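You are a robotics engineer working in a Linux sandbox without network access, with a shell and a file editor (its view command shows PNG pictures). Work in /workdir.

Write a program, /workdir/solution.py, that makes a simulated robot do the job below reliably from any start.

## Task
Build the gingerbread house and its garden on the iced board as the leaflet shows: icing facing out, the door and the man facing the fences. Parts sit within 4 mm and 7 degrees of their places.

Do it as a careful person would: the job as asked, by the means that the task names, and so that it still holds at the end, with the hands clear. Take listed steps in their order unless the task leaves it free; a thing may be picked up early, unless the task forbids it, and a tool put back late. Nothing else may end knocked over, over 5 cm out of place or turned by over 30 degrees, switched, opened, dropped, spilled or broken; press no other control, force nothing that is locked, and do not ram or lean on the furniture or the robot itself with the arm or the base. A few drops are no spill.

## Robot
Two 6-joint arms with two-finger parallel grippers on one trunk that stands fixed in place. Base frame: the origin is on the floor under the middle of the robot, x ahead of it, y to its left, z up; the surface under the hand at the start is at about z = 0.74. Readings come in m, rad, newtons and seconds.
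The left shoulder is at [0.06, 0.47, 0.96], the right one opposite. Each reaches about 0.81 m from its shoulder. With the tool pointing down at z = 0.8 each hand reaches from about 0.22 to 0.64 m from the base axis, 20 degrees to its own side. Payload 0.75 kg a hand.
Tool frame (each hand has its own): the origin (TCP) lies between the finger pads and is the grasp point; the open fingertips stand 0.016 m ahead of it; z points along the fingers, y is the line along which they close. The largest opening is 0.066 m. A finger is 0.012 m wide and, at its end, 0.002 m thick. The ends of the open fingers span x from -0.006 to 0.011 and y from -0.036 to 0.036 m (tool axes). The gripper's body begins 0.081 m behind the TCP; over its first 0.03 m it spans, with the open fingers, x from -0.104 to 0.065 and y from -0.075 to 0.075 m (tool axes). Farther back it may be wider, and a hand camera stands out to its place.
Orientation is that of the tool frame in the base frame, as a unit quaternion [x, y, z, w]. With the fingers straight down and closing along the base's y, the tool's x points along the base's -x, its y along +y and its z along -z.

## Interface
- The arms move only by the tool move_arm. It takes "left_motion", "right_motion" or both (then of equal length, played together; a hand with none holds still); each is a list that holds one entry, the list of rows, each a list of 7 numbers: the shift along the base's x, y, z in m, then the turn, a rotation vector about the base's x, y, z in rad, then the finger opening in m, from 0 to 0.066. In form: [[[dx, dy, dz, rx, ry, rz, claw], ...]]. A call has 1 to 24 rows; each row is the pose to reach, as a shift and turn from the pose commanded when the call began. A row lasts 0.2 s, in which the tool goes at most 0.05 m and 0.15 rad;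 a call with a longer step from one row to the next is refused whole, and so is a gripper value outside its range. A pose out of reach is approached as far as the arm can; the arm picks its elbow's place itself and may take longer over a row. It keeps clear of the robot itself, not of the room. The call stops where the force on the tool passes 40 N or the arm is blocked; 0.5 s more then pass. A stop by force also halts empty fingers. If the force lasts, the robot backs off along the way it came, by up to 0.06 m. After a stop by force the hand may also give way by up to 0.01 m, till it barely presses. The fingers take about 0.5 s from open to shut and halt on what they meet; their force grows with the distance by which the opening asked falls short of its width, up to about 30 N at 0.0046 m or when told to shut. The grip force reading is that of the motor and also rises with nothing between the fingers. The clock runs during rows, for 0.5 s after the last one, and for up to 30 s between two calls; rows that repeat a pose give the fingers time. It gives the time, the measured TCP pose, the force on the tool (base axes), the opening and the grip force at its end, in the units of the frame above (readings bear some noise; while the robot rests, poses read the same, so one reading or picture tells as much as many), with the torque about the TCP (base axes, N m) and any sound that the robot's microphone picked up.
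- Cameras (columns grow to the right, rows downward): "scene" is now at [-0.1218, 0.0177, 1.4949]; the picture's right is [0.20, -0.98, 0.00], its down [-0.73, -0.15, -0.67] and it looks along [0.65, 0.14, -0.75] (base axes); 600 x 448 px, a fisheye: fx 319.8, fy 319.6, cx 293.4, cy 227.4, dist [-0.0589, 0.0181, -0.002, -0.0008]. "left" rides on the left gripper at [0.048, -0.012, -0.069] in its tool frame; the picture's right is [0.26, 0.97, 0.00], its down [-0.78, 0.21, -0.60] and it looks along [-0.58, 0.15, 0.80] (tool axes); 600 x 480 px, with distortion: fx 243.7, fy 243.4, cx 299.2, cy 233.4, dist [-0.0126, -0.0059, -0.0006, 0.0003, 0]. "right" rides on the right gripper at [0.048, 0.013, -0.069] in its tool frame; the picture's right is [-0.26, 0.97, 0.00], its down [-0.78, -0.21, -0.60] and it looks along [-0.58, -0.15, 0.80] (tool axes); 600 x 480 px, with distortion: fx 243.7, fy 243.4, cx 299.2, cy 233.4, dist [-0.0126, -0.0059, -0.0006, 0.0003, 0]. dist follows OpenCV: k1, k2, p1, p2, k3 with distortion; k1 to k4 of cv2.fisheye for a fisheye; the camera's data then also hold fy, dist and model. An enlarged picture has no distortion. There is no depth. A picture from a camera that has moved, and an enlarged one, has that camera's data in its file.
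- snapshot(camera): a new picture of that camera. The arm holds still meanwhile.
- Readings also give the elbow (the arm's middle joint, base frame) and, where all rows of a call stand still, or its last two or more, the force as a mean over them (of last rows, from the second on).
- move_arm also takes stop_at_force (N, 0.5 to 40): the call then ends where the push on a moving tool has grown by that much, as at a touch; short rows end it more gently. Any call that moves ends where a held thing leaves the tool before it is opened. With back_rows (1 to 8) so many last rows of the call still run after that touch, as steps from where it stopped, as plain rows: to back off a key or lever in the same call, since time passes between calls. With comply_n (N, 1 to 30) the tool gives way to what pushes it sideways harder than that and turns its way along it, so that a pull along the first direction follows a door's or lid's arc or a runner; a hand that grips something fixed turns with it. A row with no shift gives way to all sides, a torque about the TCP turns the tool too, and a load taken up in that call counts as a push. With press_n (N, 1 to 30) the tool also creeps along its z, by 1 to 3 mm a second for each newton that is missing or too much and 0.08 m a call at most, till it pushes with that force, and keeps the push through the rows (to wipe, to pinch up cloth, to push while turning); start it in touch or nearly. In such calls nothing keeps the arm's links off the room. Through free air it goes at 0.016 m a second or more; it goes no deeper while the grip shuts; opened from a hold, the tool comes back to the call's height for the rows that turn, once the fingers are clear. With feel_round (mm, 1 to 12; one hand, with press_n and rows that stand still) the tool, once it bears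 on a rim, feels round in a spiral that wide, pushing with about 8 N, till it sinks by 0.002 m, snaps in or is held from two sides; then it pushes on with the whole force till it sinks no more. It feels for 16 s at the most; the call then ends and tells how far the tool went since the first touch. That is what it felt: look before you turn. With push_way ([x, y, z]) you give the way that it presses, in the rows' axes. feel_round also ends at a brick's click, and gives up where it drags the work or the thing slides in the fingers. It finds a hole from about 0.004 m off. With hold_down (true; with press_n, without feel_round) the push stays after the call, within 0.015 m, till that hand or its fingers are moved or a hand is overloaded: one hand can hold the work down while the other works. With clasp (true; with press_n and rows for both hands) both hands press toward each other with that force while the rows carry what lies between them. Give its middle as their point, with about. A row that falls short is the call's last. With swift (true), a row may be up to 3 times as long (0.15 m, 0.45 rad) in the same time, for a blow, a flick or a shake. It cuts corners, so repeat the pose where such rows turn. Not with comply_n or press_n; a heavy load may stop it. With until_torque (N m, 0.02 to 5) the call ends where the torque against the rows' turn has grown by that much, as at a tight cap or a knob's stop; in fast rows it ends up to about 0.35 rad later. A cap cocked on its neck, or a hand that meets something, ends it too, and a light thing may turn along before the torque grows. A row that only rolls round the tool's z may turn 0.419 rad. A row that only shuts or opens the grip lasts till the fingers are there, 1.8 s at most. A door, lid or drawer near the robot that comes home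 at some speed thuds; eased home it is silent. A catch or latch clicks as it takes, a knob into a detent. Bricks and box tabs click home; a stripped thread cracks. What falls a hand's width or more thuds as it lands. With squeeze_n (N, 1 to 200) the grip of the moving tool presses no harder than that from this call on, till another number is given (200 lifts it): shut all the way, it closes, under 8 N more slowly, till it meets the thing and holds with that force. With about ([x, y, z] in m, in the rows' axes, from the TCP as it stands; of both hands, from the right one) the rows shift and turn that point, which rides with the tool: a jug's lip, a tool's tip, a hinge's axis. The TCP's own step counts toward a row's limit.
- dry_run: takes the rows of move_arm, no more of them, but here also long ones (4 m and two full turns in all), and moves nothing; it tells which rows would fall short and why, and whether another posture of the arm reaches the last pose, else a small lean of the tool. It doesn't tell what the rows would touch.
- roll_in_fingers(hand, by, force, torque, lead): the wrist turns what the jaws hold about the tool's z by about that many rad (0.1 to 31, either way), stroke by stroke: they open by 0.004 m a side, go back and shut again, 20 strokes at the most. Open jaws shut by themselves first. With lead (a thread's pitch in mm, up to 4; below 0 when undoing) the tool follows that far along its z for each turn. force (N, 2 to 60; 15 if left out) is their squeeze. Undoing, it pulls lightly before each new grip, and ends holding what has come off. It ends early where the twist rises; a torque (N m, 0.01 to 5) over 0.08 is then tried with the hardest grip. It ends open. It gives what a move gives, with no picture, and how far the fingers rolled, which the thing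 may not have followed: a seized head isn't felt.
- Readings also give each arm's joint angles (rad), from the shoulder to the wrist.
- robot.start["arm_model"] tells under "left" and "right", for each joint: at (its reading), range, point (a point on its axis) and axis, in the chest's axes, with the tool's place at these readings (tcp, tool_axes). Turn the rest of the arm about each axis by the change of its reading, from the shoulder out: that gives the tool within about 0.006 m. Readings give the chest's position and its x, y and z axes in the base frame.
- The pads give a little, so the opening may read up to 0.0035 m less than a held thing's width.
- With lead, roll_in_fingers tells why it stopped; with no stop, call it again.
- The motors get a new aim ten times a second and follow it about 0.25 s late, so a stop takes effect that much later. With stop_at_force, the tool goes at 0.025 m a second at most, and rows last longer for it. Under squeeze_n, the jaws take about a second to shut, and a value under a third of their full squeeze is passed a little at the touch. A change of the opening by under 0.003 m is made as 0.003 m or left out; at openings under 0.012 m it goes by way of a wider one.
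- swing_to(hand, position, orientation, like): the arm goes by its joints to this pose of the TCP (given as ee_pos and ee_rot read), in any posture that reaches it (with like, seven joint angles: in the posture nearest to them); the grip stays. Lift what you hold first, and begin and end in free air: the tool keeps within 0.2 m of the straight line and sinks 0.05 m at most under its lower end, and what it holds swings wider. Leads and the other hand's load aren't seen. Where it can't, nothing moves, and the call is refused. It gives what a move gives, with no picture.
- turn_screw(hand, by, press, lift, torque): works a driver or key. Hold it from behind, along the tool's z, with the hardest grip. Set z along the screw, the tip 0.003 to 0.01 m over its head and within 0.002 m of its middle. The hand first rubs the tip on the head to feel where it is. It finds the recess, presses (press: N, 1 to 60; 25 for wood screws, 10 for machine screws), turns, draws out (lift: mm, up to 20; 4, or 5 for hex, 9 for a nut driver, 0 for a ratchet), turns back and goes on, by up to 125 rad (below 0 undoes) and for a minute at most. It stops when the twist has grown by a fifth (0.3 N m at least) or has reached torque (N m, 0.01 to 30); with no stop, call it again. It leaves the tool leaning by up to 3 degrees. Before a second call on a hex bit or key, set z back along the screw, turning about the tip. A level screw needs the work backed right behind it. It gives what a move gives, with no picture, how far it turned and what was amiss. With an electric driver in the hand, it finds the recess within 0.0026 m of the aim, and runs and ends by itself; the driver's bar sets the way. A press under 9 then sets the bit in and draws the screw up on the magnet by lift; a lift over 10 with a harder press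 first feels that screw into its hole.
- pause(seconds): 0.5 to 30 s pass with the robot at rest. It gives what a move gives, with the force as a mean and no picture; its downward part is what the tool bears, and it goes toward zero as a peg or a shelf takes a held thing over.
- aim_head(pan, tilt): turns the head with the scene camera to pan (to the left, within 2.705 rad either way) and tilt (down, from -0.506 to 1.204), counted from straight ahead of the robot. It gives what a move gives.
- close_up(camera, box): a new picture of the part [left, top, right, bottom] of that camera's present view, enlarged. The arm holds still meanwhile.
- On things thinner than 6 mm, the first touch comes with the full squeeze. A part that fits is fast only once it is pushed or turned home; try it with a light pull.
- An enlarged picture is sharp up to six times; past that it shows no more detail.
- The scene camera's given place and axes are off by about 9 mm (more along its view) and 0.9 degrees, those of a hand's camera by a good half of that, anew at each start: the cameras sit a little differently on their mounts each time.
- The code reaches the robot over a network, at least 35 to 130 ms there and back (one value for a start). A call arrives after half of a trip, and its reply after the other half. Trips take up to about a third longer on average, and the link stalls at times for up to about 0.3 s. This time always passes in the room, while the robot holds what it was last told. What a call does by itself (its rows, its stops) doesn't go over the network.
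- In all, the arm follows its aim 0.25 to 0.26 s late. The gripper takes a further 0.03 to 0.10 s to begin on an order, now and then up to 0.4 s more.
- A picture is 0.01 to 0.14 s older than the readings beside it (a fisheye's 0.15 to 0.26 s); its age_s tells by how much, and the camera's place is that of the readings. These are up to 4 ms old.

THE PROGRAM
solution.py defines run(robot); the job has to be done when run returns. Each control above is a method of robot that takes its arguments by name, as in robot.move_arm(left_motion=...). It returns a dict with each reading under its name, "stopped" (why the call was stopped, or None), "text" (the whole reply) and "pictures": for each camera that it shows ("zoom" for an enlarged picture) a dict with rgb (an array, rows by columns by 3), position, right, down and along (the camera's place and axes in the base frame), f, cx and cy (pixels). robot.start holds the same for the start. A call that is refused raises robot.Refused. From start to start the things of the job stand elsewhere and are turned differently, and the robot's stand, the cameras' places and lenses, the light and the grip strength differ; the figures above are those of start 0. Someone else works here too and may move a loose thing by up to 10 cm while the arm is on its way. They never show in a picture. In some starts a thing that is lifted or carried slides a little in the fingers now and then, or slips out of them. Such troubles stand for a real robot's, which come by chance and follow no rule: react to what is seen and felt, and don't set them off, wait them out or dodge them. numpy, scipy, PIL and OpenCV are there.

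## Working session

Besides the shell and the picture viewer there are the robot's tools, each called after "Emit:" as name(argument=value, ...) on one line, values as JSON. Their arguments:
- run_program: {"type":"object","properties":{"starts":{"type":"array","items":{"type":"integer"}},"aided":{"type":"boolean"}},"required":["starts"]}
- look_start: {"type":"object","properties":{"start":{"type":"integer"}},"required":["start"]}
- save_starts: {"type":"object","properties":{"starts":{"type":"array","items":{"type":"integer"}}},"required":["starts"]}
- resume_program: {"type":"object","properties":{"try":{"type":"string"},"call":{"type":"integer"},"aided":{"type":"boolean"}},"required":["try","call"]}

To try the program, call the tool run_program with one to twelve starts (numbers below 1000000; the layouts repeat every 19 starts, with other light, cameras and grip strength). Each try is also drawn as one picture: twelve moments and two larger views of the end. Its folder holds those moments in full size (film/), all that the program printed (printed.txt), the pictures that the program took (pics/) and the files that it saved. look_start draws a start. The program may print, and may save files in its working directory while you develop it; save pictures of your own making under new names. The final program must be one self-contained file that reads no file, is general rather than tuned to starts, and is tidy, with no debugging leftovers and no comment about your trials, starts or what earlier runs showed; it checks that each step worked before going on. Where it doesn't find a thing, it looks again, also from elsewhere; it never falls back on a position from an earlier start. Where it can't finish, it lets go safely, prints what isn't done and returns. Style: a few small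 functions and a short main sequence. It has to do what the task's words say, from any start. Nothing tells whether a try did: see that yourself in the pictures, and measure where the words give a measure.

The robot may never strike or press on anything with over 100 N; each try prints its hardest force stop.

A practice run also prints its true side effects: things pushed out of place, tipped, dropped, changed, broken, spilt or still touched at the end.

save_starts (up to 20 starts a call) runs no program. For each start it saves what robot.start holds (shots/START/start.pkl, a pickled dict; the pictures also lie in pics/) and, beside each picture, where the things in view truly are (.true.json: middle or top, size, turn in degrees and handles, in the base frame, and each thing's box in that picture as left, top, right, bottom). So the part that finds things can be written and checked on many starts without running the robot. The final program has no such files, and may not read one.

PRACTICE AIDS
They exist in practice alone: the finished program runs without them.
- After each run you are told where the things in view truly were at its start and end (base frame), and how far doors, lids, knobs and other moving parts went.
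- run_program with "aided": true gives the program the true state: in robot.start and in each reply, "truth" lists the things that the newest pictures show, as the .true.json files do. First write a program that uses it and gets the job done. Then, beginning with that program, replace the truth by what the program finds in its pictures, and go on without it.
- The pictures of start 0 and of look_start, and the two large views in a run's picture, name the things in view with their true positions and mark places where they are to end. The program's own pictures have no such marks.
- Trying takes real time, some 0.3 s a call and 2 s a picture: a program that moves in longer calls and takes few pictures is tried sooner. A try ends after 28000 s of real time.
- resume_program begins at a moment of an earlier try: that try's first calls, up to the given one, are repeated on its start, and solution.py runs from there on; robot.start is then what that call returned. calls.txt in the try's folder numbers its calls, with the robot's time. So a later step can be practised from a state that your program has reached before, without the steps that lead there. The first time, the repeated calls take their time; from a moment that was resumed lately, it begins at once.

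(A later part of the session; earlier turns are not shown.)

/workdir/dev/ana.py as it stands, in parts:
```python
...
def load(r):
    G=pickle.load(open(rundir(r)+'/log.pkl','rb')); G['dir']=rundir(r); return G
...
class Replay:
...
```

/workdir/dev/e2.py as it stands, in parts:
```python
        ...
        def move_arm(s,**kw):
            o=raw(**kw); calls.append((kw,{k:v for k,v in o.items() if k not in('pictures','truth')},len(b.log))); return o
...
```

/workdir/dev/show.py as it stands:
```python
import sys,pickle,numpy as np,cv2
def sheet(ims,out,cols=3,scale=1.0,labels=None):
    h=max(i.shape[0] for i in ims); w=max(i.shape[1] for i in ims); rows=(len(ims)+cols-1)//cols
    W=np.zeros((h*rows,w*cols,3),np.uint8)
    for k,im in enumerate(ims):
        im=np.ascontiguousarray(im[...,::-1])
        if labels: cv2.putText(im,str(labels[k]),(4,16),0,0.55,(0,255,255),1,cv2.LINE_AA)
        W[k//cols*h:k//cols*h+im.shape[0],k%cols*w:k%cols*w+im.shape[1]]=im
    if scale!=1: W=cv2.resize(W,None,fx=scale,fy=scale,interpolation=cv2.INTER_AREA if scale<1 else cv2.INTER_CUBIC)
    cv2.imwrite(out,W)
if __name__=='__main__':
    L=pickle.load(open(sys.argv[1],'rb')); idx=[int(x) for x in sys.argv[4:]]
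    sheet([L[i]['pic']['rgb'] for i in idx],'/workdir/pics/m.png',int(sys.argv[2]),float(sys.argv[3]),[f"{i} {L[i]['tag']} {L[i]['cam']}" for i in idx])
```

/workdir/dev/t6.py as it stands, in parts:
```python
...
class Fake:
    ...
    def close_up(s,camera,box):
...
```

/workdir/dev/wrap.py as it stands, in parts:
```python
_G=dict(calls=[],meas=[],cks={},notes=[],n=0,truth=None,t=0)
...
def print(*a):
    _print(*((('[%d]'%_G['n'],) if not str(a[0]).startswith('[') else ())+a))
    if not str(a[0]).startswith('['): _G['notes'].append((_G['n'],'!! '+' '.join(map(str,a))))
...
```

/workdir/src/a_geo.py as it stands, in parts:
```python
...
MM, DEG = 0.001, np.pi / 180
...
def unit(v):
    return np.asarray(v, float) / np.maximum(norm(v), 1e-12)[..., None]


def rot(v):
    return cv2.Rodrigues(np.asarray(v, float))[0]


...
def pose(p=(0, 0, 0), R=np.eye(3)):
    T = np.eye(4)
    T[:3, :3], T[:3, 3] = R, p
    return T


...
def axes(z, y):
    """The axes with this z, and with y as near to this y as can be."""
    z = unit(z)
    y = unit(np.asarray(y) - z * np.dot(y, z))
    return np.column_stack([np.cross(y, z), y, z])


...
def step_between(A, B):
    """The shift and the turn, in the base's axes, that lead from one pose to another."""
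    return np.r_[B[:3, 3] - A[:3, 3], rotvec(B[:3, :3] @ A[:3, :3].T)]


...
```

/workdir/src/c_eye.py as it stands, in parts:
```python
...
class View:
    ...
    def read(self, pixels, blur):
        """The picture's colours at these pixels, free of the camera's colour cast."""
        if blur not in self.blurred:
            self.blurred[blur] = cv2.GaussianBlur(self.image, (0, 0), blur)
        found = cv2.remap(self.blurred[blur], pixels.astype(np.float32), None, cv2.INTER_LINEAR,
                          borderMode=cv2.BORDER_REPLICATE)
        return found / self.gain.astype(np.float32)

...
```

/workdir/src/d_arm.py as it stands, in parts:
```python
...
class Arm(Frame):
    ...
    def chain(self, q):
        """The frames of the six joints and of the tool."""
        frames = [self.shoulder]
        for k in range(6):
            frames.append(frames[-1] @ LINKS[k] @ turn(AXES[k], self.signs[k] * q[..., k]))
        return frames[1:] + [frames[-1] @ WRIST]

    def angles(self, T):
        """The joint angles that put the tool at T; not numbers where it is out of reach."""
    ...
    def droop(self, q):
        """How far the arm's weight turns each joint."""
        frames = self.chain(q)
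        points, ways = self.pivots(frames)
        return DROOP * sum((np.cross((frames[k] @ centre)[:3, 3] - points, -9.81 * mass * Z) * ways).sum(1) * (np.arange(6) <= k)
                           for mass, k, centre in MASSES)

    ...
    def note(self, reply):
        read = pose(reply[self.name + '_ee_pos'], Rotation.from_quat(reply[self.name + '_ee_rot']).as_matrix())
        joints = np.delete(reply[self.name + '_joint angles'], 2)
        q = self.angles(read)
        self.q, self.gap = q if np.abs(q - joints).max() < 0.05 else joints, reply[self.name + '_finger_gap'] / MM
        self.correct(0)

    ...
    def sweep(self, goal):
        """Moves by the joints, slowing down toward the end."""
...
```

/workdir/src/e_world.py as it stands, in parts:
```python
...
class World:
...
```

```bash
cd /workdir; cat src/g_skills.py; ls dev runs; cat dev/build.py dev/keep.py dev/wrap.py dev/x2.py dev/t5.py
```

```text
# ---------------------------------------------------------------- getting to know the table and the arms

def search_by_hand(world, thing, last):
    """Seeks a thing with the hands' cameras: around where it was last, then all over the table."""
    spots = table_spots(world.table, 0.26)
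    for spot in [last, *spots[np.argsort(norm(spots - last))]]:
        for arm in sorted(world.arms, key=lambda arm: norm(arm.shoulder[:3, 3] - spot)):
            views = viewpoints(world, arm, spot, 0.3, 0.04) if arm.load is None else ()
            if len(views):
                park(world, world.other(arm))
                arm.claw = WIDE
                travel(world, arm, views[0])
                if seek(world, world.picture(arm.camera, spot[None], 0.25), thing):
                    return True
                break
    return False


def find(world, thing):
    """Looks for a thing where it was, then all over the table, then from elsewhere."""
    last, support = np.r_[thing.T[:2, 3], TABLE], thing.parent
    park(world, *world.arms)
    if support in (world.board, *world.stands) and not look(world, world.scene, support):
        find(world, support)
    if thing.known and look(world, world.scene, thing):
        return
    if not (seek(world, overview(world), thing, 4) or search_by_hand(world, thing, last)):
        raise Trouble(f'can\'t find the {thing.kind.name}')


def calibrate(world, arm):
    """Finds how an arm's camera is mounted and how its joints read, from its fingers and the board."""
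    arm.claw, tried, good, mount = WIDE, [], 0, 0
    while good < 4 or mount < 2:
        views = viewpoints(world, arm, world.board.T[:3, 3], 0.27 if good else 0.35, 0.04 if good else 0.07)
        if len(tried) == 10 or not len(views):
            raise Trouble(f'the {arm.name} camera doesn\'t make out the board')
        novelty = norm(views[:, None] - tried).min(1) if tried else -np.arange(len(views))
        tried.append(views[np.argmax(novelty if good or not tried else novelty > 0.7)])
        travel(world, arm, tried[-1])
        if mount < 2:
            mount += bool(measure(world, world.picture(arm.camera, apply(arm.hand.T, fingers(WIDE).corners)), arm.hand))
        good += bool(look(world, arm.camera, world.board))
    park(world, arm)


def survey(world):
    """Seeks all things from the head, and once more those that were missed."""
    wide = overview(world)
    for tries in 3, 5:
        for thing in world.leaflet, world.board, *world.stands, *world.loose:
            if not thing.known:
                seek(world, wide, thing, tries)
    return wide


def get_ready(world):
    park(world, *sorted(world.arms, key=lambda arm: -arm.side * arm.T[1, 3]))
    world.robot.aim_head(pan=0.0, tilt=0.87)
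    world.scene.put(None, camera_pose(world.robot.snapshot(camera='scene')['pictures']['scene']), spread((8, 8, 12), 0.9))
    survey(world)
    for thing in world.board, world.leaflet, *world.stands[:2]:
        if not thing.known:
            find(world, thing)
    for arm in world.arms:
        calibrate(world, arm)
    overview(world)


# ---------------------------------------------------------------- handling a part

def supports(world, part):
    return [part.parent] if part.parent in (world.board, *world.stands) else []


def sighted(world, arm, part, *more, around=()):
    """Measures a part with a hand's camera, else with the head's; tells whether it is there."""
    return any(look(world, camera, part, *more, around=around) for camera in (arm.camera, world.scene))


def holds(arm, width):
    return max(0.6, width - 4.5) < arm.gap < width + 3


def take(world, arm, part, G, grip):
    """Grips a part so that the hand lies at G on it. Tells whether it did, or found the part elsewhere than planned."""
    grips = grips_of(part.kind)
    pinch, arm.claw, planned = grips.pinches[grip], grips.gaps[grip], part.T @ G
    travel(world, arm, arm.solve(planned @ BACK))
    if abs(arm.gap - arm.claw) > 3:
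        arm.grip(arm.claw)
    for back, within in (-25, 1.5), (0, 0.6):
        if not sighted(world, arm, part, *supports(world, part)):
            raise Trouble(f'the {part.kind.name} isn\'t where it was')
        change = step_between(planned, part.T @ G)
        if norm(change[:3]) > 4 * MM or norm(change[3:]) > 5 * DEG:
            arm.glide(planned @ BACK, 12)
            return False
        if not arm.settle(part.T @ G @ at(z=back), within, 7):
            raise Trouble(f'the hand doesn\'t get to the {part.kind.name}')
    arm.grip(0)
    if not holds(arm, pinch.width):
        raise Trouble(f'the fingers missed the {part.kind.name}')
    pivot = G @ pads(pinch)
    part.put(arm.hand, inv(G), spread((1, 0.4, 1), (1.2, 2, 1.2), pivot), spread((3, 0.5, 3), (2.5, 6, 2.5), pivot))
    arm.load, arm.pinch = part, pinch
    return True


def let_go(arm, last):
    """Opens the hand, moves it to its last pose at the part, and draws it back."""
    arm.grip(opening(arm.pinch))
    arm.load = None
    if arm.miss(last) > 4:
        arm.glide(last, 3)
    arm.glide(arm.hand.T @ at(z=-20), 5)
    arm.glide(arm.hand.T @ at(z=-40), 12)


def check_load(world, arm, *more, around=()):
    """Measures how a part lies in the hand, with both cameras."""
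    seen = [look(world, camera, arm.load, *more, around=around) for camera in (world.scene, arm.camera)]
    if not any(seen):
        raise Trouble(f'the {arm.load.kind.name} doesn\'t lie in the hand as it did')


def pick_up(world, arm, part, G, grip):
    park(world, world.other(arm))
    way = way_out(world, part)
    if take(world, arm, part, G, grip):
        start = arm.hand.T
        for shift in way[1:]:
            arm.glide(pose(shift) @ start, 5)
        check_load(world, arm)


def hand_over(world, giver, part, q, G, grip):
    travel(world, giver, q)
    check_load(world, giver)
    if take(world, world.other(giver), part, G, grip):
        let_go(giver, giver.hand.T)
        park(world, giver)
        check_load(world, world.other(giver))


def put_down(world, arm, part, place, S):
    """Brings a part along a place's way into it, and lets go."""
    def hand(shift):
        return world.board.T @ at(*shift) @ place.local @ place.lean @ S @ inv(part.local)

    end, entry, hover = place.way
    park(world, world.other(arm))
    travel(world, arm, arm.solve(hand(hover)))
    around = [apply(seat_of(world, place)[0], part.kind.core.corners)]
    check_load(world, arm, world.board, around=around)
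    if not np.isfinite(held_costs(world, arm, [place]).min()):
        return
    arm.settle(hand(entry), 0.7)
    if not sighted(world, arm, part, world.board, around=around):
        raise Trouble(f'the {part.kind.name} doesn\'t lie in the hand as it did')
    arm.settle(hand(entry), 0.4)
    for shift in np.linspace(entry, end, int(norm(entry - end) / 5) + 2)[1:]:
        if not arm.settle(hand(shift), 0.7, 3) and norm(shift - end) > 3:
            arm.settle(hand(entry), 2)
            arm.settle(hand(hover), 2)
            raise Trouble(f'the {part.kind.name} doesn\'t go in')
    last = hand((0, 0, 0))
    lay(part, world.board, place.local @ S, 0.7)
    let_go(arm, last)
    if not sighted(world, arm, part, world.board):
        raise Trouble(f'the {part.kind.name} didn\'t stay')


# ---------------------------------------------------------------- choosing what to do next

def misfit(world, part, place):
    """How far a part is from a place, where 1 is the most that will do."""
    if not part.known or part.kind is not place.kind or world.holder(part):
        return np.inf
    offsets = inv(world.board.T @ place.local @ part.kind.turns) @ part.T
    shift = norm(apply(offsets, [part.kind.core.centre])[:, 0] - part.kind.core.centre)
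    cosine = offsets[:, 2, 2] if part.kind.round else (np.trace(offsets, axis1=1, axis2=2) - 2) / 2
    return np.maximum(shift / (3.3 * MM), np.arccos(cosine.clip(-1, 1)) / (6 * DEG)).min()


def way_out(world, part):
    """The shifts by which a part is lifted from where it lies."""
    near = [place for place in itertools.chain(*STEPS) if misfit(world, part, place) < 3]
    return seat_of(world, near[0])[1] if near else straight(Z, 14) * MM


def held_costs(world, arm, places):
    """What it costs to put the load down as it is held, at each of these places (rows) in each of its turns."""
    grip = inv(arm.load.local)[None], [opening(arm.pinch)]
    return np.array([grip_costs(world, arm.load, *seat_of(world, place), arm, *grip)[:, 0] + place.cost for place in places])


def plan_pick(world, part, value):
    grips = grips_of(part.kind)
    costs = np.array([grip_costs(world, part, part.T, way_out(world, part), arm, grips.poses, grips.gaps) for arm in world.arms])
    total = costs + value[:, None]
    if np.isfinite(total.min()):
        arm, turned, grip = np.unravel_index(total.argmin(), total.shape)
        return pick_up, world.arms[arm], part, part.kind.turns[turned] @ grips.poses[grip], grip


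def plan_put(world, arm, places, limit):
    costs = held_costs(world, arm, places)
    where, turned = np.unravel_index(costs.argmin(), costs.shape)
    return (put_down, arm, arm.load, places[where], arm.load.kind.turns[turned]) if costs.min() < limit else None


def plan_carry(world, arm, places, value):
    part, grips, limit = arm.load, grips_of(arm.load.kind), held_costs(world, arm, places).min()
    handed = value[world.arms.index(world.other(arm))] + swap_costs(part.kind.turns @ inv(part.local), grips.poses).min(0)
    for grip in np.argsort(handed)[:25]:
        if handed[grip] < limit and (found := meeting(world, part, arm, grip)):
            return hand_over, arm, part, *found, grip
    return plan_put(world, arm, places, np.inf)


def plan(world, part, place):
    """The next step (a function and its arguments) that brings a part nearer to its place."""
    arm, goals, stops = world.holder(part), list(leanings(place)), []
    if arm and (step := plan_put(world, arm, goals, 2 * HAND_OVER)):
        return step
    for more in free_places(world, part):
        value, stops = costs_to_go(world, part, goals, stops + more)
        if step := plan_carry(world, arm, goals + stops, value) if arm else plan_pick(world, part, value):
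            return step
    raise Trouble(f'no grip gets the {part.kind.name} to its place')


def recover(world, part):
    """After a step that went wrong: draws empty hands back, and finds the part again unless a hand has it."""
    for arm in world.arms:
        if arm.load and not holds(arm, arm.pinch.width):
            arm.load.known, arm.load = False, None
        if arm.load is None and np.abs(arm.q - arm.home).max() > 0.1:
            arm.grip(max(arm.claw, min(WIDE, arm.gap + 12), 20))
            park(world, arm)
    if not world.holder(part):
        find(world, part)


def fill(world, place):
    """Brings a part that isn't in a place of its own to this one."""
    def spare(part):
        return part.kind is place.kind and all(misfit(world, part, other) > 1 for other in itertools.chain(*STEPS))

    part = min(filter(spare, world.things), key=lambda part: norm(part.T[:3, 3] - seat_of(world, place)[0][:3, 3]))
    trouble = None if part.known else Trouble()
    for _ in range(16):
        try:
            if trouble:
                trouble = recover(world, part)
            if misfit(world, part, place) <= 1:
                return
            step, *arguments = plan(world, part, place)
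            step(world, *arguments)
        except (Trouble, world.robot.Refused) as error:
            print(error)
            trouble = error
    raise Trouble(f'the {part.kind.name} doesn\'t get to its place')


def open_places(world):
    return [place for place in itertools.chain(*STEPS) if all(misfit(world, part, place) > 1 for part in world.things)]


def run(robot):
    world = World(robot)
    try:
        get_ready(world)
        while places := open_places(world):
            fill(world, places[0])
    except (Trouble, robot.Refused) as error:
        print('Stopped:', error)
    park(world, *world.arms)
    print('Not done:', [place.kind.name for place in open_places(world)])
dev:
ana.py
arm12.pkl
arm13.pkl
arm4.pkl
arm8.pkl
ba.py
base0.py
build.py
devlib.py
e1.py
e2.py
fing.pkl
keep.py
lib.py
mock.py
models0.py
p1_geo.py
p2_solid.py
p4_eye.py
rect.py
show.py
t1.py
t2.py
t3.py
t4.py
t5.py
t6.py
t7.py
t8.py
t9.py
wrap.py
x1.py
x2.py

runs:
002_start1
003_start0
004_start19
004_start20
004_start21
004_start22
004_start23
004_start24
004_start25
004_start26
004_start27
004_start28
004_start29
004_start30
005_start18
006_start12
006_start13
006_start4
006_start8
007_start0
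007_start13
007_start8
007_start9
008_start12
008_start13
008_start8
import glob,sys
src=''.join(open(f).read() for f in sorted(glob.glob('/workdir/src/?_*.py')))
extra=''.join('\n\n'+open('/workdir/dev/'+f).read() for f in sys.argv[1:] if f.endswith('.py'))
extra+=''.join('\n'+f for f in sys.argv[1:] if not f.endswith('.py'))+'\n'
open('/workdir/solution.py','w').write(src+(extra if sys.argv[1:] else ''))
print(len(src.splitlines()),'lines')
import pickle, time, traceback, io, zlib, base64
_KINDS={k.name:k for k in (BOARD,LEAFLET,DOOR,WINDOW,SIDE,TREE,MAN,FENCE,ROOF,CANDY,RED_LOLLY,YELLOW_LOLLY,*STANDS)}
_REG={**{('K',n):k for n,k in _KINDS.items()},**{('L',n):k.look for n,k in _KINDS.items()},**{('C',n):k.core for n,k in _KINDS.items()},
      ('S','G'):GROUND,('S','T'):TRUNK,('S','F'):FOREARM,('S','U'):UPPER_ARM}
_IDS={id(v):k for k,v in _REG.items()}
_CLS={c.__name__:c for c in (World,Frame,Arm,Belief,Solid,View,Pinch,Place,Match)}
class _P(pickle.Pickler):
    def persistent_id(s,o):
        if type(o).__name__=='_Robot': return ('R',)
        if isinstance(o,type) and _CLS.get(o.__name__) is o: return ('T',o.__name__)
        if isinstance(o,np.ndarray) and o.ndim==3 and o.shape[2]==3 and o.size>100000: return ('I',o.shape)
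        return _IDS.get(id(o))
    def reducer_override(s,o):
        if _CLS.get(type(o).__name__) is type(o):
            if isinstance(o,tuple): return tuple.__new__,(type(o),tuple(o))
            return object.__new__,(type(o),),o.__dict__
        return NotImplemented
def _dumps(o):
    b=io.BytesIO(); _P(b).dump(o); return zlib.compress(b.getvalue(),1)
def _loads(b,robot=None):
    class U(pickle.Unpickler):
        def persistent_load(s,k):
            return robot if k[0]=='R' else _CLS[k[1]] if k[0]=='T' else np.zeros(k[1],np.uint8) if k[0]=='I' else _REG[k]
    return U(io.BytesIO(zlib.decompress(b))).load()
_G=dict(calls=[],meas=[],cks={},notes=[],n=0,truth=None,t=0)
def _say(*a): print('[%d]'%_G['n'],*a); _G['notes'].append((_G['n'],' '.join(map(str,a))))
class _Robot:
    def __init__(s,r): s.r=r; s.start=r.start; s.Refused=r.Refused
    def __getattr__(s,name):
        def call(**kw):
            _G['n']+=1
            try: o=getattr(s.r,name)(**kw)
            except s.Refused as e: _G['calls'].append((_G['n'],name,kw,dict(refused=str(e)))); raise
            _G['truth']=o.get('truth',_G['truth']); _G['t']=o.get('time',_G['t'])
            _G['calls'].append((_G['n'],name,kw,{k:({c:{a:b for a,b in p.items() if a!='rgb'} for c,p in v.items()} if k=='pictures' else v) for k,v in o.items()}))
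            return o
        return call
def _name(t): return t.kind.name if t.kind else 'fingers'
_picture=World.picture
def _pic(w,*a,**k):
    v=_picture(w,*a,**k); v.n=_G['n']; return v
World.picture=_pic
_measure=measure
def measure(w,view,thing,*a,**k):
    before=_dumps((w,view.__class__,{x:y for x,y in view.__dict__.items() if x not in('blurred','solids')},thing,a,k)) if _G.get('full',1) else None
    _G['fits']=[]; t0=time.process_time(); T0=thing.T.copy()
    r=_measure(w,view,thing,*a,**k)
    _G['meas'].append(dict(n=view.n,name=_name(thing),cam=view.camera.name,r=r,fits=list(_G['fits']),before=before,T0=T0,T=thing.T.copy(),camT=view.camera.T.copy(),
        board=w.board.T.copy(),truth=_G['truth'],cpu=time.process_time()-t0,held=bool(w.holder(thing))))
    return r
_fit=fit
def fit(*a,**k):
    m=_fit(*a,**k); _G.setdefault('fits',[]).append((m.share,m.count,m.twist)); return m
def _ck(w,tag): _G['cks'][_G['n']]=(tag,_dumps(w))
_plan=plan
def plan(w,part,place):
    _ck(w,'plan '+part.kind.name); step=_plan(w,part,place)
    if _G.get('verbose',1): _G['notes'].append((_G['n'],'%s %s %s'%(step[0].__name__,step[1].name,part.kind.name)))
    return step
_get_ready=get_ready
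def get_ready(w):
    _G['w']=w
    if not _G.get('resumed'): _get_ready(w); _ck(w,'ready')
_World=World
_run=run
def _main(robot): _run(robot)
def _resume(run_dir,n):
    _G.update(resumed=pickle.load(open(f'/workdir/runs/{run_dir}/log.pkl','rb'))['cks'][n][1],n=n) if isinstance(run_dir,str) else _G.update(resumed=base64.b64decode(run_dir),n=n)
def World(robot):
    return _loads(_G['resumed'],robot) if _G.get('resumed') else _World(robot)
_print=print
def print(*a):
    _print(*((('[%d]'%_G['n'],) if not str(a[0]).startswith('[') else ())+a))
    if not str(a[0]).startswith('['): _G['notes'].append((_G['n'],'!! '+' '.join(map(str,a))))
def run(robot):
    t0=time.time(); np.set_printoptions(precision=2,suppress=True,linewidth=200)
    _G['start']={k:v for k,v in robot.start.items() if k!='pictures'}
    try: _main(_Robot(robot))
    except BaseException: _print(traceback.format_exc()[-1500:])
    w=_G.pop('w',None)
    if w: _ck(w,'end')
    _print('calls %d sim %.0f s real %.0f s cpu %.0f s'%(_G['n'],_G['t'],time.time()-t0,time.process_time()))
    pickle.dump(_G,open('log.pkl','wb'))
def _main(robot):
    w=World(robot); get_ready(w)
    for place in list(itertools.chain(*STEPS))[:2]:
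        part=next(t for t in w.things if t.kind is place.kind)
        for _ in range(4):
            if misfit(w,part,place)<=1: break
            step,*a=plan(w,part,place); step(w,*a)
__name__='x'
exec(open('/workdir/dev/ana.py').read())
def replay(run,n0,verbose=True):
    G=load(run); n0=max(n for n in G['cks'] if n<=n0); r=Replay(G,n0); w=_loads(G['cks'][n0][1],r); return G,r,w
if sys.argv[0].endswith('t5.py'):
  _glide=Arm.glide
  def glide(s,T,pace):
    q0=s.q; goal=s.solve(T); b=s.bias; _glide(s,T,pace); e=step_between(T,s.hand.T)
    print(r.n,s.name[0],'move',np.degrees(goal-q0).round(1),'left',np.degrees(s.q-goal).round(2),'bias',np.degrees(b).round(1),'err',(e[:3]/MM).round(1),'%.1f'%s.miss(T))
  Arm.glide=glide
  for run in sys.argv[2:]:
    G,r,w=replay(run,int(sys.argv[1])); print(run,r.n)
    place=open_places(w)[0]
    try:
        while 1: fill(w,open_places(w)[0])
    except (Replay.End,Replay.Refused,Trouble) as e: print('end',e)
```

```bash
cd /workdir; cat dev/ana.py; cat dev/lib.py; timeout 400 python dev/t5.py 55 8:12 2>&1 | tail -40
```

```text
exec(open('/workdir/dev/lib.py').read()); exec(open('/workdir/dev/keep.py').read())
def rundir(r):
    if os.path.isdir('/workdir/runs/'+r): return '/workdir/runs/'+r
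    a,b=r.split(':'); return '/workdir/runs/%03d_start%s'%(int(a),b)
def load(r):
    G=pickle.load(open(rundir(r)+'/log.pkl','rb')); G['dir']=rundir(r); return G
def image(G,n):
    if 'files' not in G:
        fs=sorted((f for f in glob.glob(G['dir']+'/pics/*.png') if not os.path.basename(f).startswith('000')),key=lambda f:int(os.path.basename(f).split('_')[0]))
        ns=[c[0] for c in G['calls'] if c[3].get('pictures')]
        if len(ns)!=len(fs): print('picture count',len(ns),len(fs))
        G['files']=dict(zip(ns[::-1],fs[::-1]))
    return cv2.imread(G['files'][n])[...,::-1]
def restore(G,m):
    w,cls,d,thing,a,k=_loads(m['before']); v=object.__new__(View); v.__dict__.update(d); v.blurred={}
    v.image=image(G,m['n']).astype(np.float32); w.stage(v); return w,v,thing,a,k
def overlay(v,things,im=None,reach=3):
    im=np.ascontiguousarray(v.image.astype(np.uint8)) if im is None else im
    for t in things:
        o=Outline(v,t,t.T,700)
        if len(o.points)==0: continue
        off,wt=o.edges(reach); ok=((np.abs(off)<1.3)&(wt>0.15)).any(1)
        for p,k in zip(o.pixels,ok): cv2.circle(im,(int(p[0]*16),int(p[1]*16)),14,(0,255,0) if k else (255,0,255),-1,cv2.LINE_AA,4)
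    return im
def line(i,m):
    c=_KINDS[m['name']].core.centre if m['name'] in _KINDS else np.zeros(3)
    d=apply(inv(m['T0'])@m['T'],c)-c
    return '%d:n%d %s %s%s %s %s'%(i,m['n'],m['cam'][0],m['name'][:9],'*' if m['held'] else '',{True:'+',False:'NO',None:'none'}[m['r']],
        ' '.join('%.2f/%d'%f[:2] for f in m['fits']))+(' d%.1f,%.1f'%(norm(d)/MM,norm(twist_of(inv(m['T0'])@m['T'])[3:])/DEG) if m['r'] else '')
if __name__=='__main__':
    G=load(sys.argv[1]); cmd=sys.argv[2]
    if cmd=='ls':
        lo,hi=(int(sys.argv[3]),int(sys.argv[4])) if len(sys.argv)>3 else (0,1e9)
        items=[(m['n'],0,line(i,m)) for i,m in enumerate(G['meas'])]+[(n,1,'\n#%d %s\n'%(n,t)) for n,t in G['notes']]
        print(re.sub(r'( \| )?\n( \| )?\n?','\n',' | '.join(t for n,_,t in sorted(items,key=lambda x:x[:2]) if lo<=n<=hi)))
    if cmd=='see':
        ims=[];lab=[]
        for i in sys.argv[5:]:
            m=G['meas'][int(i.rstrip('br'))]; w,v,t,a,k=restore(G,m)
            if i[-1] not in 'br':
                r=measure(w,v,t,*a,**k); w.stage(v)
            ims.append(overlay(v,[t]) if i[-1]!='r' else v.image.astype(np.uint8)); lab.append(line(int(i.rstrip('br')),m))
        sheet(ims,'/workdir/pics/m.png',int(sys.argv[3]),float(sys.argv[4]),lab)
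class Replay:
    class Refused(Exception): pass
    class End(BaseException): pass
    def __init__(s,G,n=0):
        s.G=G; s.i=next((i for i,c in enumerate(G['calls']) if c[0]>n),0); s.n=n
        s.start=dict(G['start'],pictures={c:dict({k:np.array(v) if isinstance(v,list) else v for k,v in json.load(open(G['dir']+f'/pics/000_{c}.json')).items()},rgb=cv2.imread(G['dir']+f'/pics/000_{c}.png')[...,::-1]) for c in('scene','left','right') if os.path.exists(G['dir']+f'/pics/000_{c}.png')})
    def __getattr__(s,name):
        def call(**kw):
            if s.i>=len(s.G['calls']) or s.G['calls'][s.i][1]!=name: raise Replay.End(name)
            s.n,_,s.kw,o=s.G['calls'][s.i]; s.i+=1
            if 'refused' in o: raise s.Refused(o['refused'])
            o=dict(o); o['pictures']={c:dict(p,rgb=image(s.G,s.n)) for c,p in o['pictures'].items()}; return o
        return call
import glob,sys,time,pickle,re,json,os
for _f in sorted(glob.glob('/workdir/src/?_*.py')): exec(compile(open(_f).read(),_f,'exec'))
sys.path.insert(0,'/workdir/dev')
from show import sheet
np.set_printoptions(precision=2,suppress=True,linewidth=170)
8:12 55
58 l move [ 4.9  1.3 -1.4  2.9 -3.6  1.3] left [-0.04  0.08 -0.02  0.79  0.07 -0.38] bias [ 0.2  0.2  0.  -0.1 -0.4  0.2] err [ 2.  -0.   1.1] 2.5
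59 l move [ 0.  -0.1  0.  -0.8 -0.1  0.4] left [-0.02 -0.23  0.26 -0.07 -0.12 -0.06] bias [ 0.1  0.3 -0.   0.3 -0.4 -0.2] err [-0.6  0.4  0.5] 0.9
61 l move [ 3.1  1.6 -1.8  2.7 -2.1  0.1] left [ 0.02  0.19 -0.39 -0.1   0.13  0.14] bias [ 0.1  0.1  0.3  0.3 -0.5 -0.2] err [ 0.9 -0.6  0.1] 1.1
62 l move [-0.  -0.2  0.4  0.1 -0.1 -0.1] left [ 0.04 -0.02  0.25  0.36  0.05 -0.31] bias [ 0.1  0.3 -0.1  0.2 -0.4 -0.1] err [-0.6 -0.3  0. ] 0.8
63 l move [-0.   0.  -0.3 -0.4 -0.1  0.3] left [ 0.05 -0.05  0.25  0.61 -0.44 -0.54] bias [ 0.2  0.3  0.1  0.2 -0.3 -0.1] err [ 1.1 -0.  -0.5] 1.5
64 l move [-0.1  0.1 -0.3 -0.6  0.4  0.5] left [ 0.05 -0.02 -0.37 -0.39 -0.11  0.23] bias [ 0.2  0.2  0.4  0.8 -0.3 -0.6] err [ 1.  -0.5  0.6] 1.4
66 l move [ 0.  -2.5  0.9 -0.6 -0.   1.7] left [-0.01  0.07  0.15 -0.31 -0.04  0.23] bias [ 0.3  0.2  0.   0.3 -0.4 -0.3] err [-1.5  0.4 -2. ] 2.6
67 l move [ 0.  -3.7  0.9 -0.7  0.1  2.6] left [ 0.01  0.02  0.04 -0.29 -0.03  0.16] bias [ 0.3  0.2  0.2  0.3 -0.4 -0.3] err [-0.9  0.1 -1. ] 1.5
78 r move [ 3.4  1.4  1.  -1.2 -4.9  2.5] left [-0.04  0.04  0.29  0.54 -0.38  0.28] bias [-0.  -0.1  0.5 -0.  -0.  -0.8] err [ 0.2  0.7 -0.8] 1.6
79 r move [ 0.  -0.  -0.3 -0.5  0.4 -0.3] left [ 0.01 -0.16 -0.26 -0.11 -0.38  0.25] bias [-0.1 -0.   0.8  0.5 -0.  -0.8] err [1.8 1.2 2.9] 3.7
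the hand doesn't get to the window gable
end move_arm
```

```bash
cd /workdir; cat > dev/t10.py <<'E'
__name__='x'
exec(open('/workdir/dev/ana.py').read())
def track(G):
    class R: pass
    r=Replay(G,0); w=World(r); out={a.name:[] for a in w.arms}
    cmd={a.name:pose(G['start'][a.name+'_ee_pos'],Rotation.from_quat(G['start'][a.name+'_ee_rot']).as_matrix()) for a in w.arms}
    for n,name,kw,o in G['calls']:
        if 'refused' in o: continue
        for a in w.arms:
            rows=kw.get(a.name+'_motion'); path=None
            if rows:
                C=cmd[a.name]; Ts=np.array([pose(C[:3,3]+np.array(r[:3]),rot(r[3:6])@C[:3,:3]) for r in rows[0]])
                cmd[a.name]=Ts[-1]; path=a.angles(Ts)
            if a.name+'_ee_pos' not in o: continue
            a.note(o)
            out[a.name].append(dict(n=n,name=name,path=path,qc=a.angles(cmd[a.name]),q=a.q.copy(),t=o['time'],droop=a.droop(a.q),j=np.delete(o[a.name+'_joint angles'],2),F=np.array(o[a.name+'_wrist_force']),stopped=o['stopped']))
    return w,out
if sys.argv[0].endswith('t10.py'):
    G=load(sys.argv[1]); w,out=track(G); lo,hi=int(sys.argv[3]),int(sys.argv[4]); last=None
    for d in out[sys.argv[2]]:
        if lo<=d['n']<=hi and last:
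            print(d['n'],d['name'][:5],'%.1f'%(d['t']-last['t']),len(d['path']) if d['path'] is not None else 0,'dc',np.degrees(d['qc']-last['qc']).round(2),'dq',np.degrees(d['q']-last['q']).round(2),'e',np.degrees(d['q']-d['droop']-d['qc']).round(2))
        last=d
E
timeout 200 python dev/t10.py 8:12 left 55 80; timeout 200 python dev/t10.py 8:12 right 72 90
```

```text
56 move_ 5.3 22 dc [ 45.41  75.99 -18.42  88.07 -22.19 -98.37] dq [ 45.89  74.83 -16.63  85.49 -22.94 -95.8 ] e [-0.13 -1.57 -0.33 -1.    1.65  1.96]
58 move_ 2.4 8 dc [ 4.98  1.25 -1.51  3.43 -3.51  1.24] dq [ 4.88  1.34 -1.45  3.74 -3.5   0.87] e [-0.23 -1.5  -0.29 -0.7   1.66  1.59]
59 move_ 1.2 3 dc [ 0.04 -1.9   1.09 -0.79 -0.1   0.33] dq [ 0.02 -0.31  0.28 -0.87 -0.18  0.31] e [-0.25  0.09 -1.09 -0.78  1.58  1.57]
61 move_ 2.0 6 dc [ 3.15  3.42 -2.89  3.13 -1.99  0.1 ] dq [ 3.14  1.79 -2.15  2.57 -1.94  0.19] e [-0.26 -1.56 -0.36 -1.34  1.63  1.66]
62 move_ 1.1 3 dc [-0.29 -1.99  1.46  0.14 -0.1  -0.63] dq [ 0.01 -0.2   0.64  0.45 -0.05 -0.43] e [ 0.04  0.24 -1.18 -1.03  1.68  1.86]
63 move_ 1.2 3 dc [-0.04  1.83 -1.32 -0.43 -0.07  0.5 ] dq [ 0.01 -0.03  0.    0.25 -0.49 -0.23] e [ 0.1  -1.63  0.14 -0.35  1.26  1.14]
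64 move_ 1.2 3 dc [-0.06  0.04 -0.25 -0.65  0.5   0.56] dq [-0.    0.03 -0.63 -1.    0.33  0.77] e [ 0.15 -1.64 -0.24 -0.69  1.08  1.35]
65 move_ 1.1 1 dc [0. 0. 0. 0. 0. 0.] dq [-0.16  0.09 -0.3  -0.44  0.27  0.5 ] e [-0.01 -1.55 -0.54 -1.13  1.34  1.84]
66 move_ 1.8 6 dc [ 0.   -4.32  1.79 -1.04 -0.05  2.1 ] dq [-0.   -2.46  1.06 -0.92 -0.04  1.96] e [-0.02  0.32 -1.27 -1.    1.35  1.7 ]
67 move_ 2.2 8 dc [-0.   -3.76  1.01 -1.05  0.23  2.75] dq [ 0.03 -3.66  0.9  -0.97  0.04  2.72] e [ 0.02  0.43 -1.39 -0.91  1.15  1.66]
70 move_ 2.1 5 dc [  0.   -11.79   0.72   0.12  -0.04  -0.39] dq [ -0.02 -11.66   0.3   -0.18   0.2    0.17] e [-0.01  0.6  -1.86 -1.14  1.36  2.23]
71 move_ 2.8 11 dc [ 24.1  -11.13  -3.27 -42.27   3.41  74.64] dq [ 23.66 -11.26  -1.95 -40.09   3.37  72.44] e [-0.45  0.59 -0.57  0.99  1.22 -0.  ]
74 move_ 3.7 0 dc [0. 0. 0. 0. 0. 0.] dq [ 0.   -0.01 -0.5  -0.11  0.5   0.36] e [-0.45  0.58 -1.07  0.89  1.72  0.36]
75 move_ 3.0 0 dc [0. 0. 0. 0. 0. 0.] dq [-0.01 -0.08 -0.03  0.01 -0.02  0.03] e [-0.45  0.5  -1.1   0.9   1.7   0.38]
78 move_ 2.4 0 dc [0. 0. 0. 0. 0. 0.] dq [ 0.   -0.03 -0.07  0.04  0.   -0.05] e [-0.45  0.46 -1.16  0.95  1.7   0.33]
79 move_ 1.2 0 dc [0. 0. 0. 0. 0. 0.] dq [ 0.01 -0.01 -0.04 -0.01  0.03  0.05] e [-0.44  0.45 -1.21  0.93  1.73  0.38]
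74 move_ 3.7 13 dc [ 46.47  35.82 -26.01  32.07 -11.23  98.52] dq [ 47.7   35.34 -25.64  29.46 -11.44 100.16] e [ 0.42 -1.07 -0.89 -1.26  0.54  1.25]
75 move_ 3.0 12 dc [ 36.62  25.05 -17.52  23.71 -11.    75.64] dq [ 36.26  25.75 -18.7   22.85  -9.53  76.31] e [ 0.06 -0.74 -2.06 -1.96  2.04  1.97]
78 move_ 2.4 7 dc [ 3.4   1.49  1.79 -0.97 -5.26  2.44] dq [ 3.33  1.44  1.28 -0.63 -5.24  2.83] e [-0.01 -0.81 -2.58 -1.63  2.05  2.35]
79 move_ 1.2 3 dc [ 0.03 -1.96 -1.1  -0.54  0.47 -0.48] dq [ 0.06 -0.2  -0.55 -0.65  0.   -0.03] e [ 0.01  0.94 -2.04 -1.75  1.58  2.79]
```

```bash
cd /workdir; cat > dev/x3.py <<'E'
def _main(robot):
    w=World(robot); rng=np.random.default_rng(1); L,R=w.arms; log=[]
    for a in w.arms:
        T=pose((0.40,0.27*a.side,0.98),axes(unit([0.2,-0.4*a.side,-1]),Y)); a.sweep(a.angles(T))
    cur={a:a.aim-a.bias for a in w.arms}
    def go(paths,tag):
        kw={}
        for a,p in paths.items():
            s=a.chain(cur[a])[-1]; qs=cur[a]+np.array(p)*DEG
            kw[a.name+'_motion']=[[[*map(float,step_between(s,T)),0.03] for T in a.chain(qs)[-1]]]; cur[a]=qs[-1]
        note(robot.move_arm(**kw),tag)
    def note(o,tag):
        for a in w.arms: a.note(o)
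        log.append((tag,o['time'],[cur[a].copy() for a in w.arms],[a.q.copy() for a in w.arms],[np.array(o[a.name+'_joint angles']) for a in w.arms],[np.r_[o[a.name+'_wrist_force'],o[a.name+'_moment']] for a in w.arms]))
    note(robot.pause(seconds=0.5),'p'); note(robot.pause(seconds=1),'p')
    for k in range(36):
        s=0.25*(1 if k<10 or k>=24 else -1)
        go({L:[np.full(6,s)],R:[rng.normal(0,0.7,6)]},'s')
        if k%9==8: note(robot.pause(seconds=0.5),'p')
    for k in range(16):
        d=[rng.normal(0,3,6) for _ in range(2)]; n=(1,3,6,3)[k%4]
        sh=np.arange(1,n+1)/n if k%4<3 else np.array([0.6,0.9,1])
        go({a:np.outer(sh,x*(0.4 if n==1 else 1)) for a,x in zip(w.arms,d)},'b%d'%(k%4))
        note(robot.pause(seconds=0.5),'p')
    _G['log']=log
    o=robot.close_up(camera='left',box=[0,0,100,100]); print(list(o))
E
python dev/build.py keep.py wrap.py x3.py
```

```text
1656 lines
```

Emit:
run_program(starts=[12])

```text
start 12: the program ran to its end; ended at 78 s after 77 calls; force stops 0; side effects: none; picture: runs/009_start12/film.png
truly, at the start (base frame, m): iced board middle [0.392, -0.113, 0.756], turned -90.0 degrees; gingerbread door gable middle [0.448, 0.139, 0.812], turned -88.0 degrees; gingerbread window gable middle [0.518, 0.142, 0.812], turned -88.0 degrees; gingerbread side wall middle [0.309, 0.133, 0.783], turned -88.0 degrees; gingerbread side wall middle [0.379, 0.136, 0.783], turned -88.0 degrees; gingerbread roof middle [0.353, 0.386, 0.754], turned -47.0 degrees; gingerbread roof middle [0.599, 0.341, 0.754], turned -126.0 degrees; biscuit tree middle [0.482, -0.343, 0.793], turned -90.0 degrees; biscuit tree middle [0.482, -0.427, 0.793], turned -90.0 degrees; gingerbread man middle [0.397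, -0.385, 0.786], turned -90.0 degrees; wafer fence middle [0.312, -0.343, 0.772], turned -90.0 degrees; wafer fence middle [0.312, -0.427, 0.772], turned -90.0 degrees; red lollipop middle [0.518, -0.166, 0.748], turned -175.0 degrees; yellow lollipop middle [0.519, -0.367, 0.753], turned -137.0 degrees; candy stick middle [0.426, -0.572, 0.758], turned -116.0 degrees; wall stand middle [0.414, 0.138, 0.751], turned -88.0 degrees
truly, at the end (base frame, m): iced board middle [0.392, -0.113, 0.756], turned -90.0 degrees; gingerbread door gable middle [0.448, 0.139, 0.812], turned -88.0 degrees; gingerbread window gable middle [0.518, 0.142, 0.812], turned -88.0 degrees; gingerbread side wall middle [0.309, 0.133, 0.783], turned -88.0 degrees; gingerbread side wall middle [0.379, 0.136, 0.783], turned -88.0 degrees; gingerbread roof middle [0.353, 0.386, 0.754], turned -47.0 degrees; gingerbread roof middle [0.599, 0.341, 0.754], turned -126.0 degrees; biscuit tree middle [0.482, -0.343, 0.793], turned -90.0 degrees; biscuit tree middle [0.482, -0.427, 0.793], turned -90.0 degrees; gingerbread man middle [0.397, -0.385, 0.786], turned -90.0 degrees; wafer fence middle [0.312, -0.343, 0.772], turned -90.0 degrees; wafer fence middle [0.312, -0.427, 0.772], turned -90.0 degrees; red lollipop middle [0.518, -0.166, 0.748], turned -175.0 degrees; candy stick middle [0.426, -0.572, 0.758], turned -116.0 degrees; leaflet middle [0.71, -0.113, 0.873], turned -90.0 degrees; wall stand middle [0.414, 0.138, 0.751], turned -88.0 degrees
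['stopped', 'text', '4.02 times; it has an f, cx and cy of its own', 'pictures']
calls 77 sim 78 s real 326 s cpu 1 s
```

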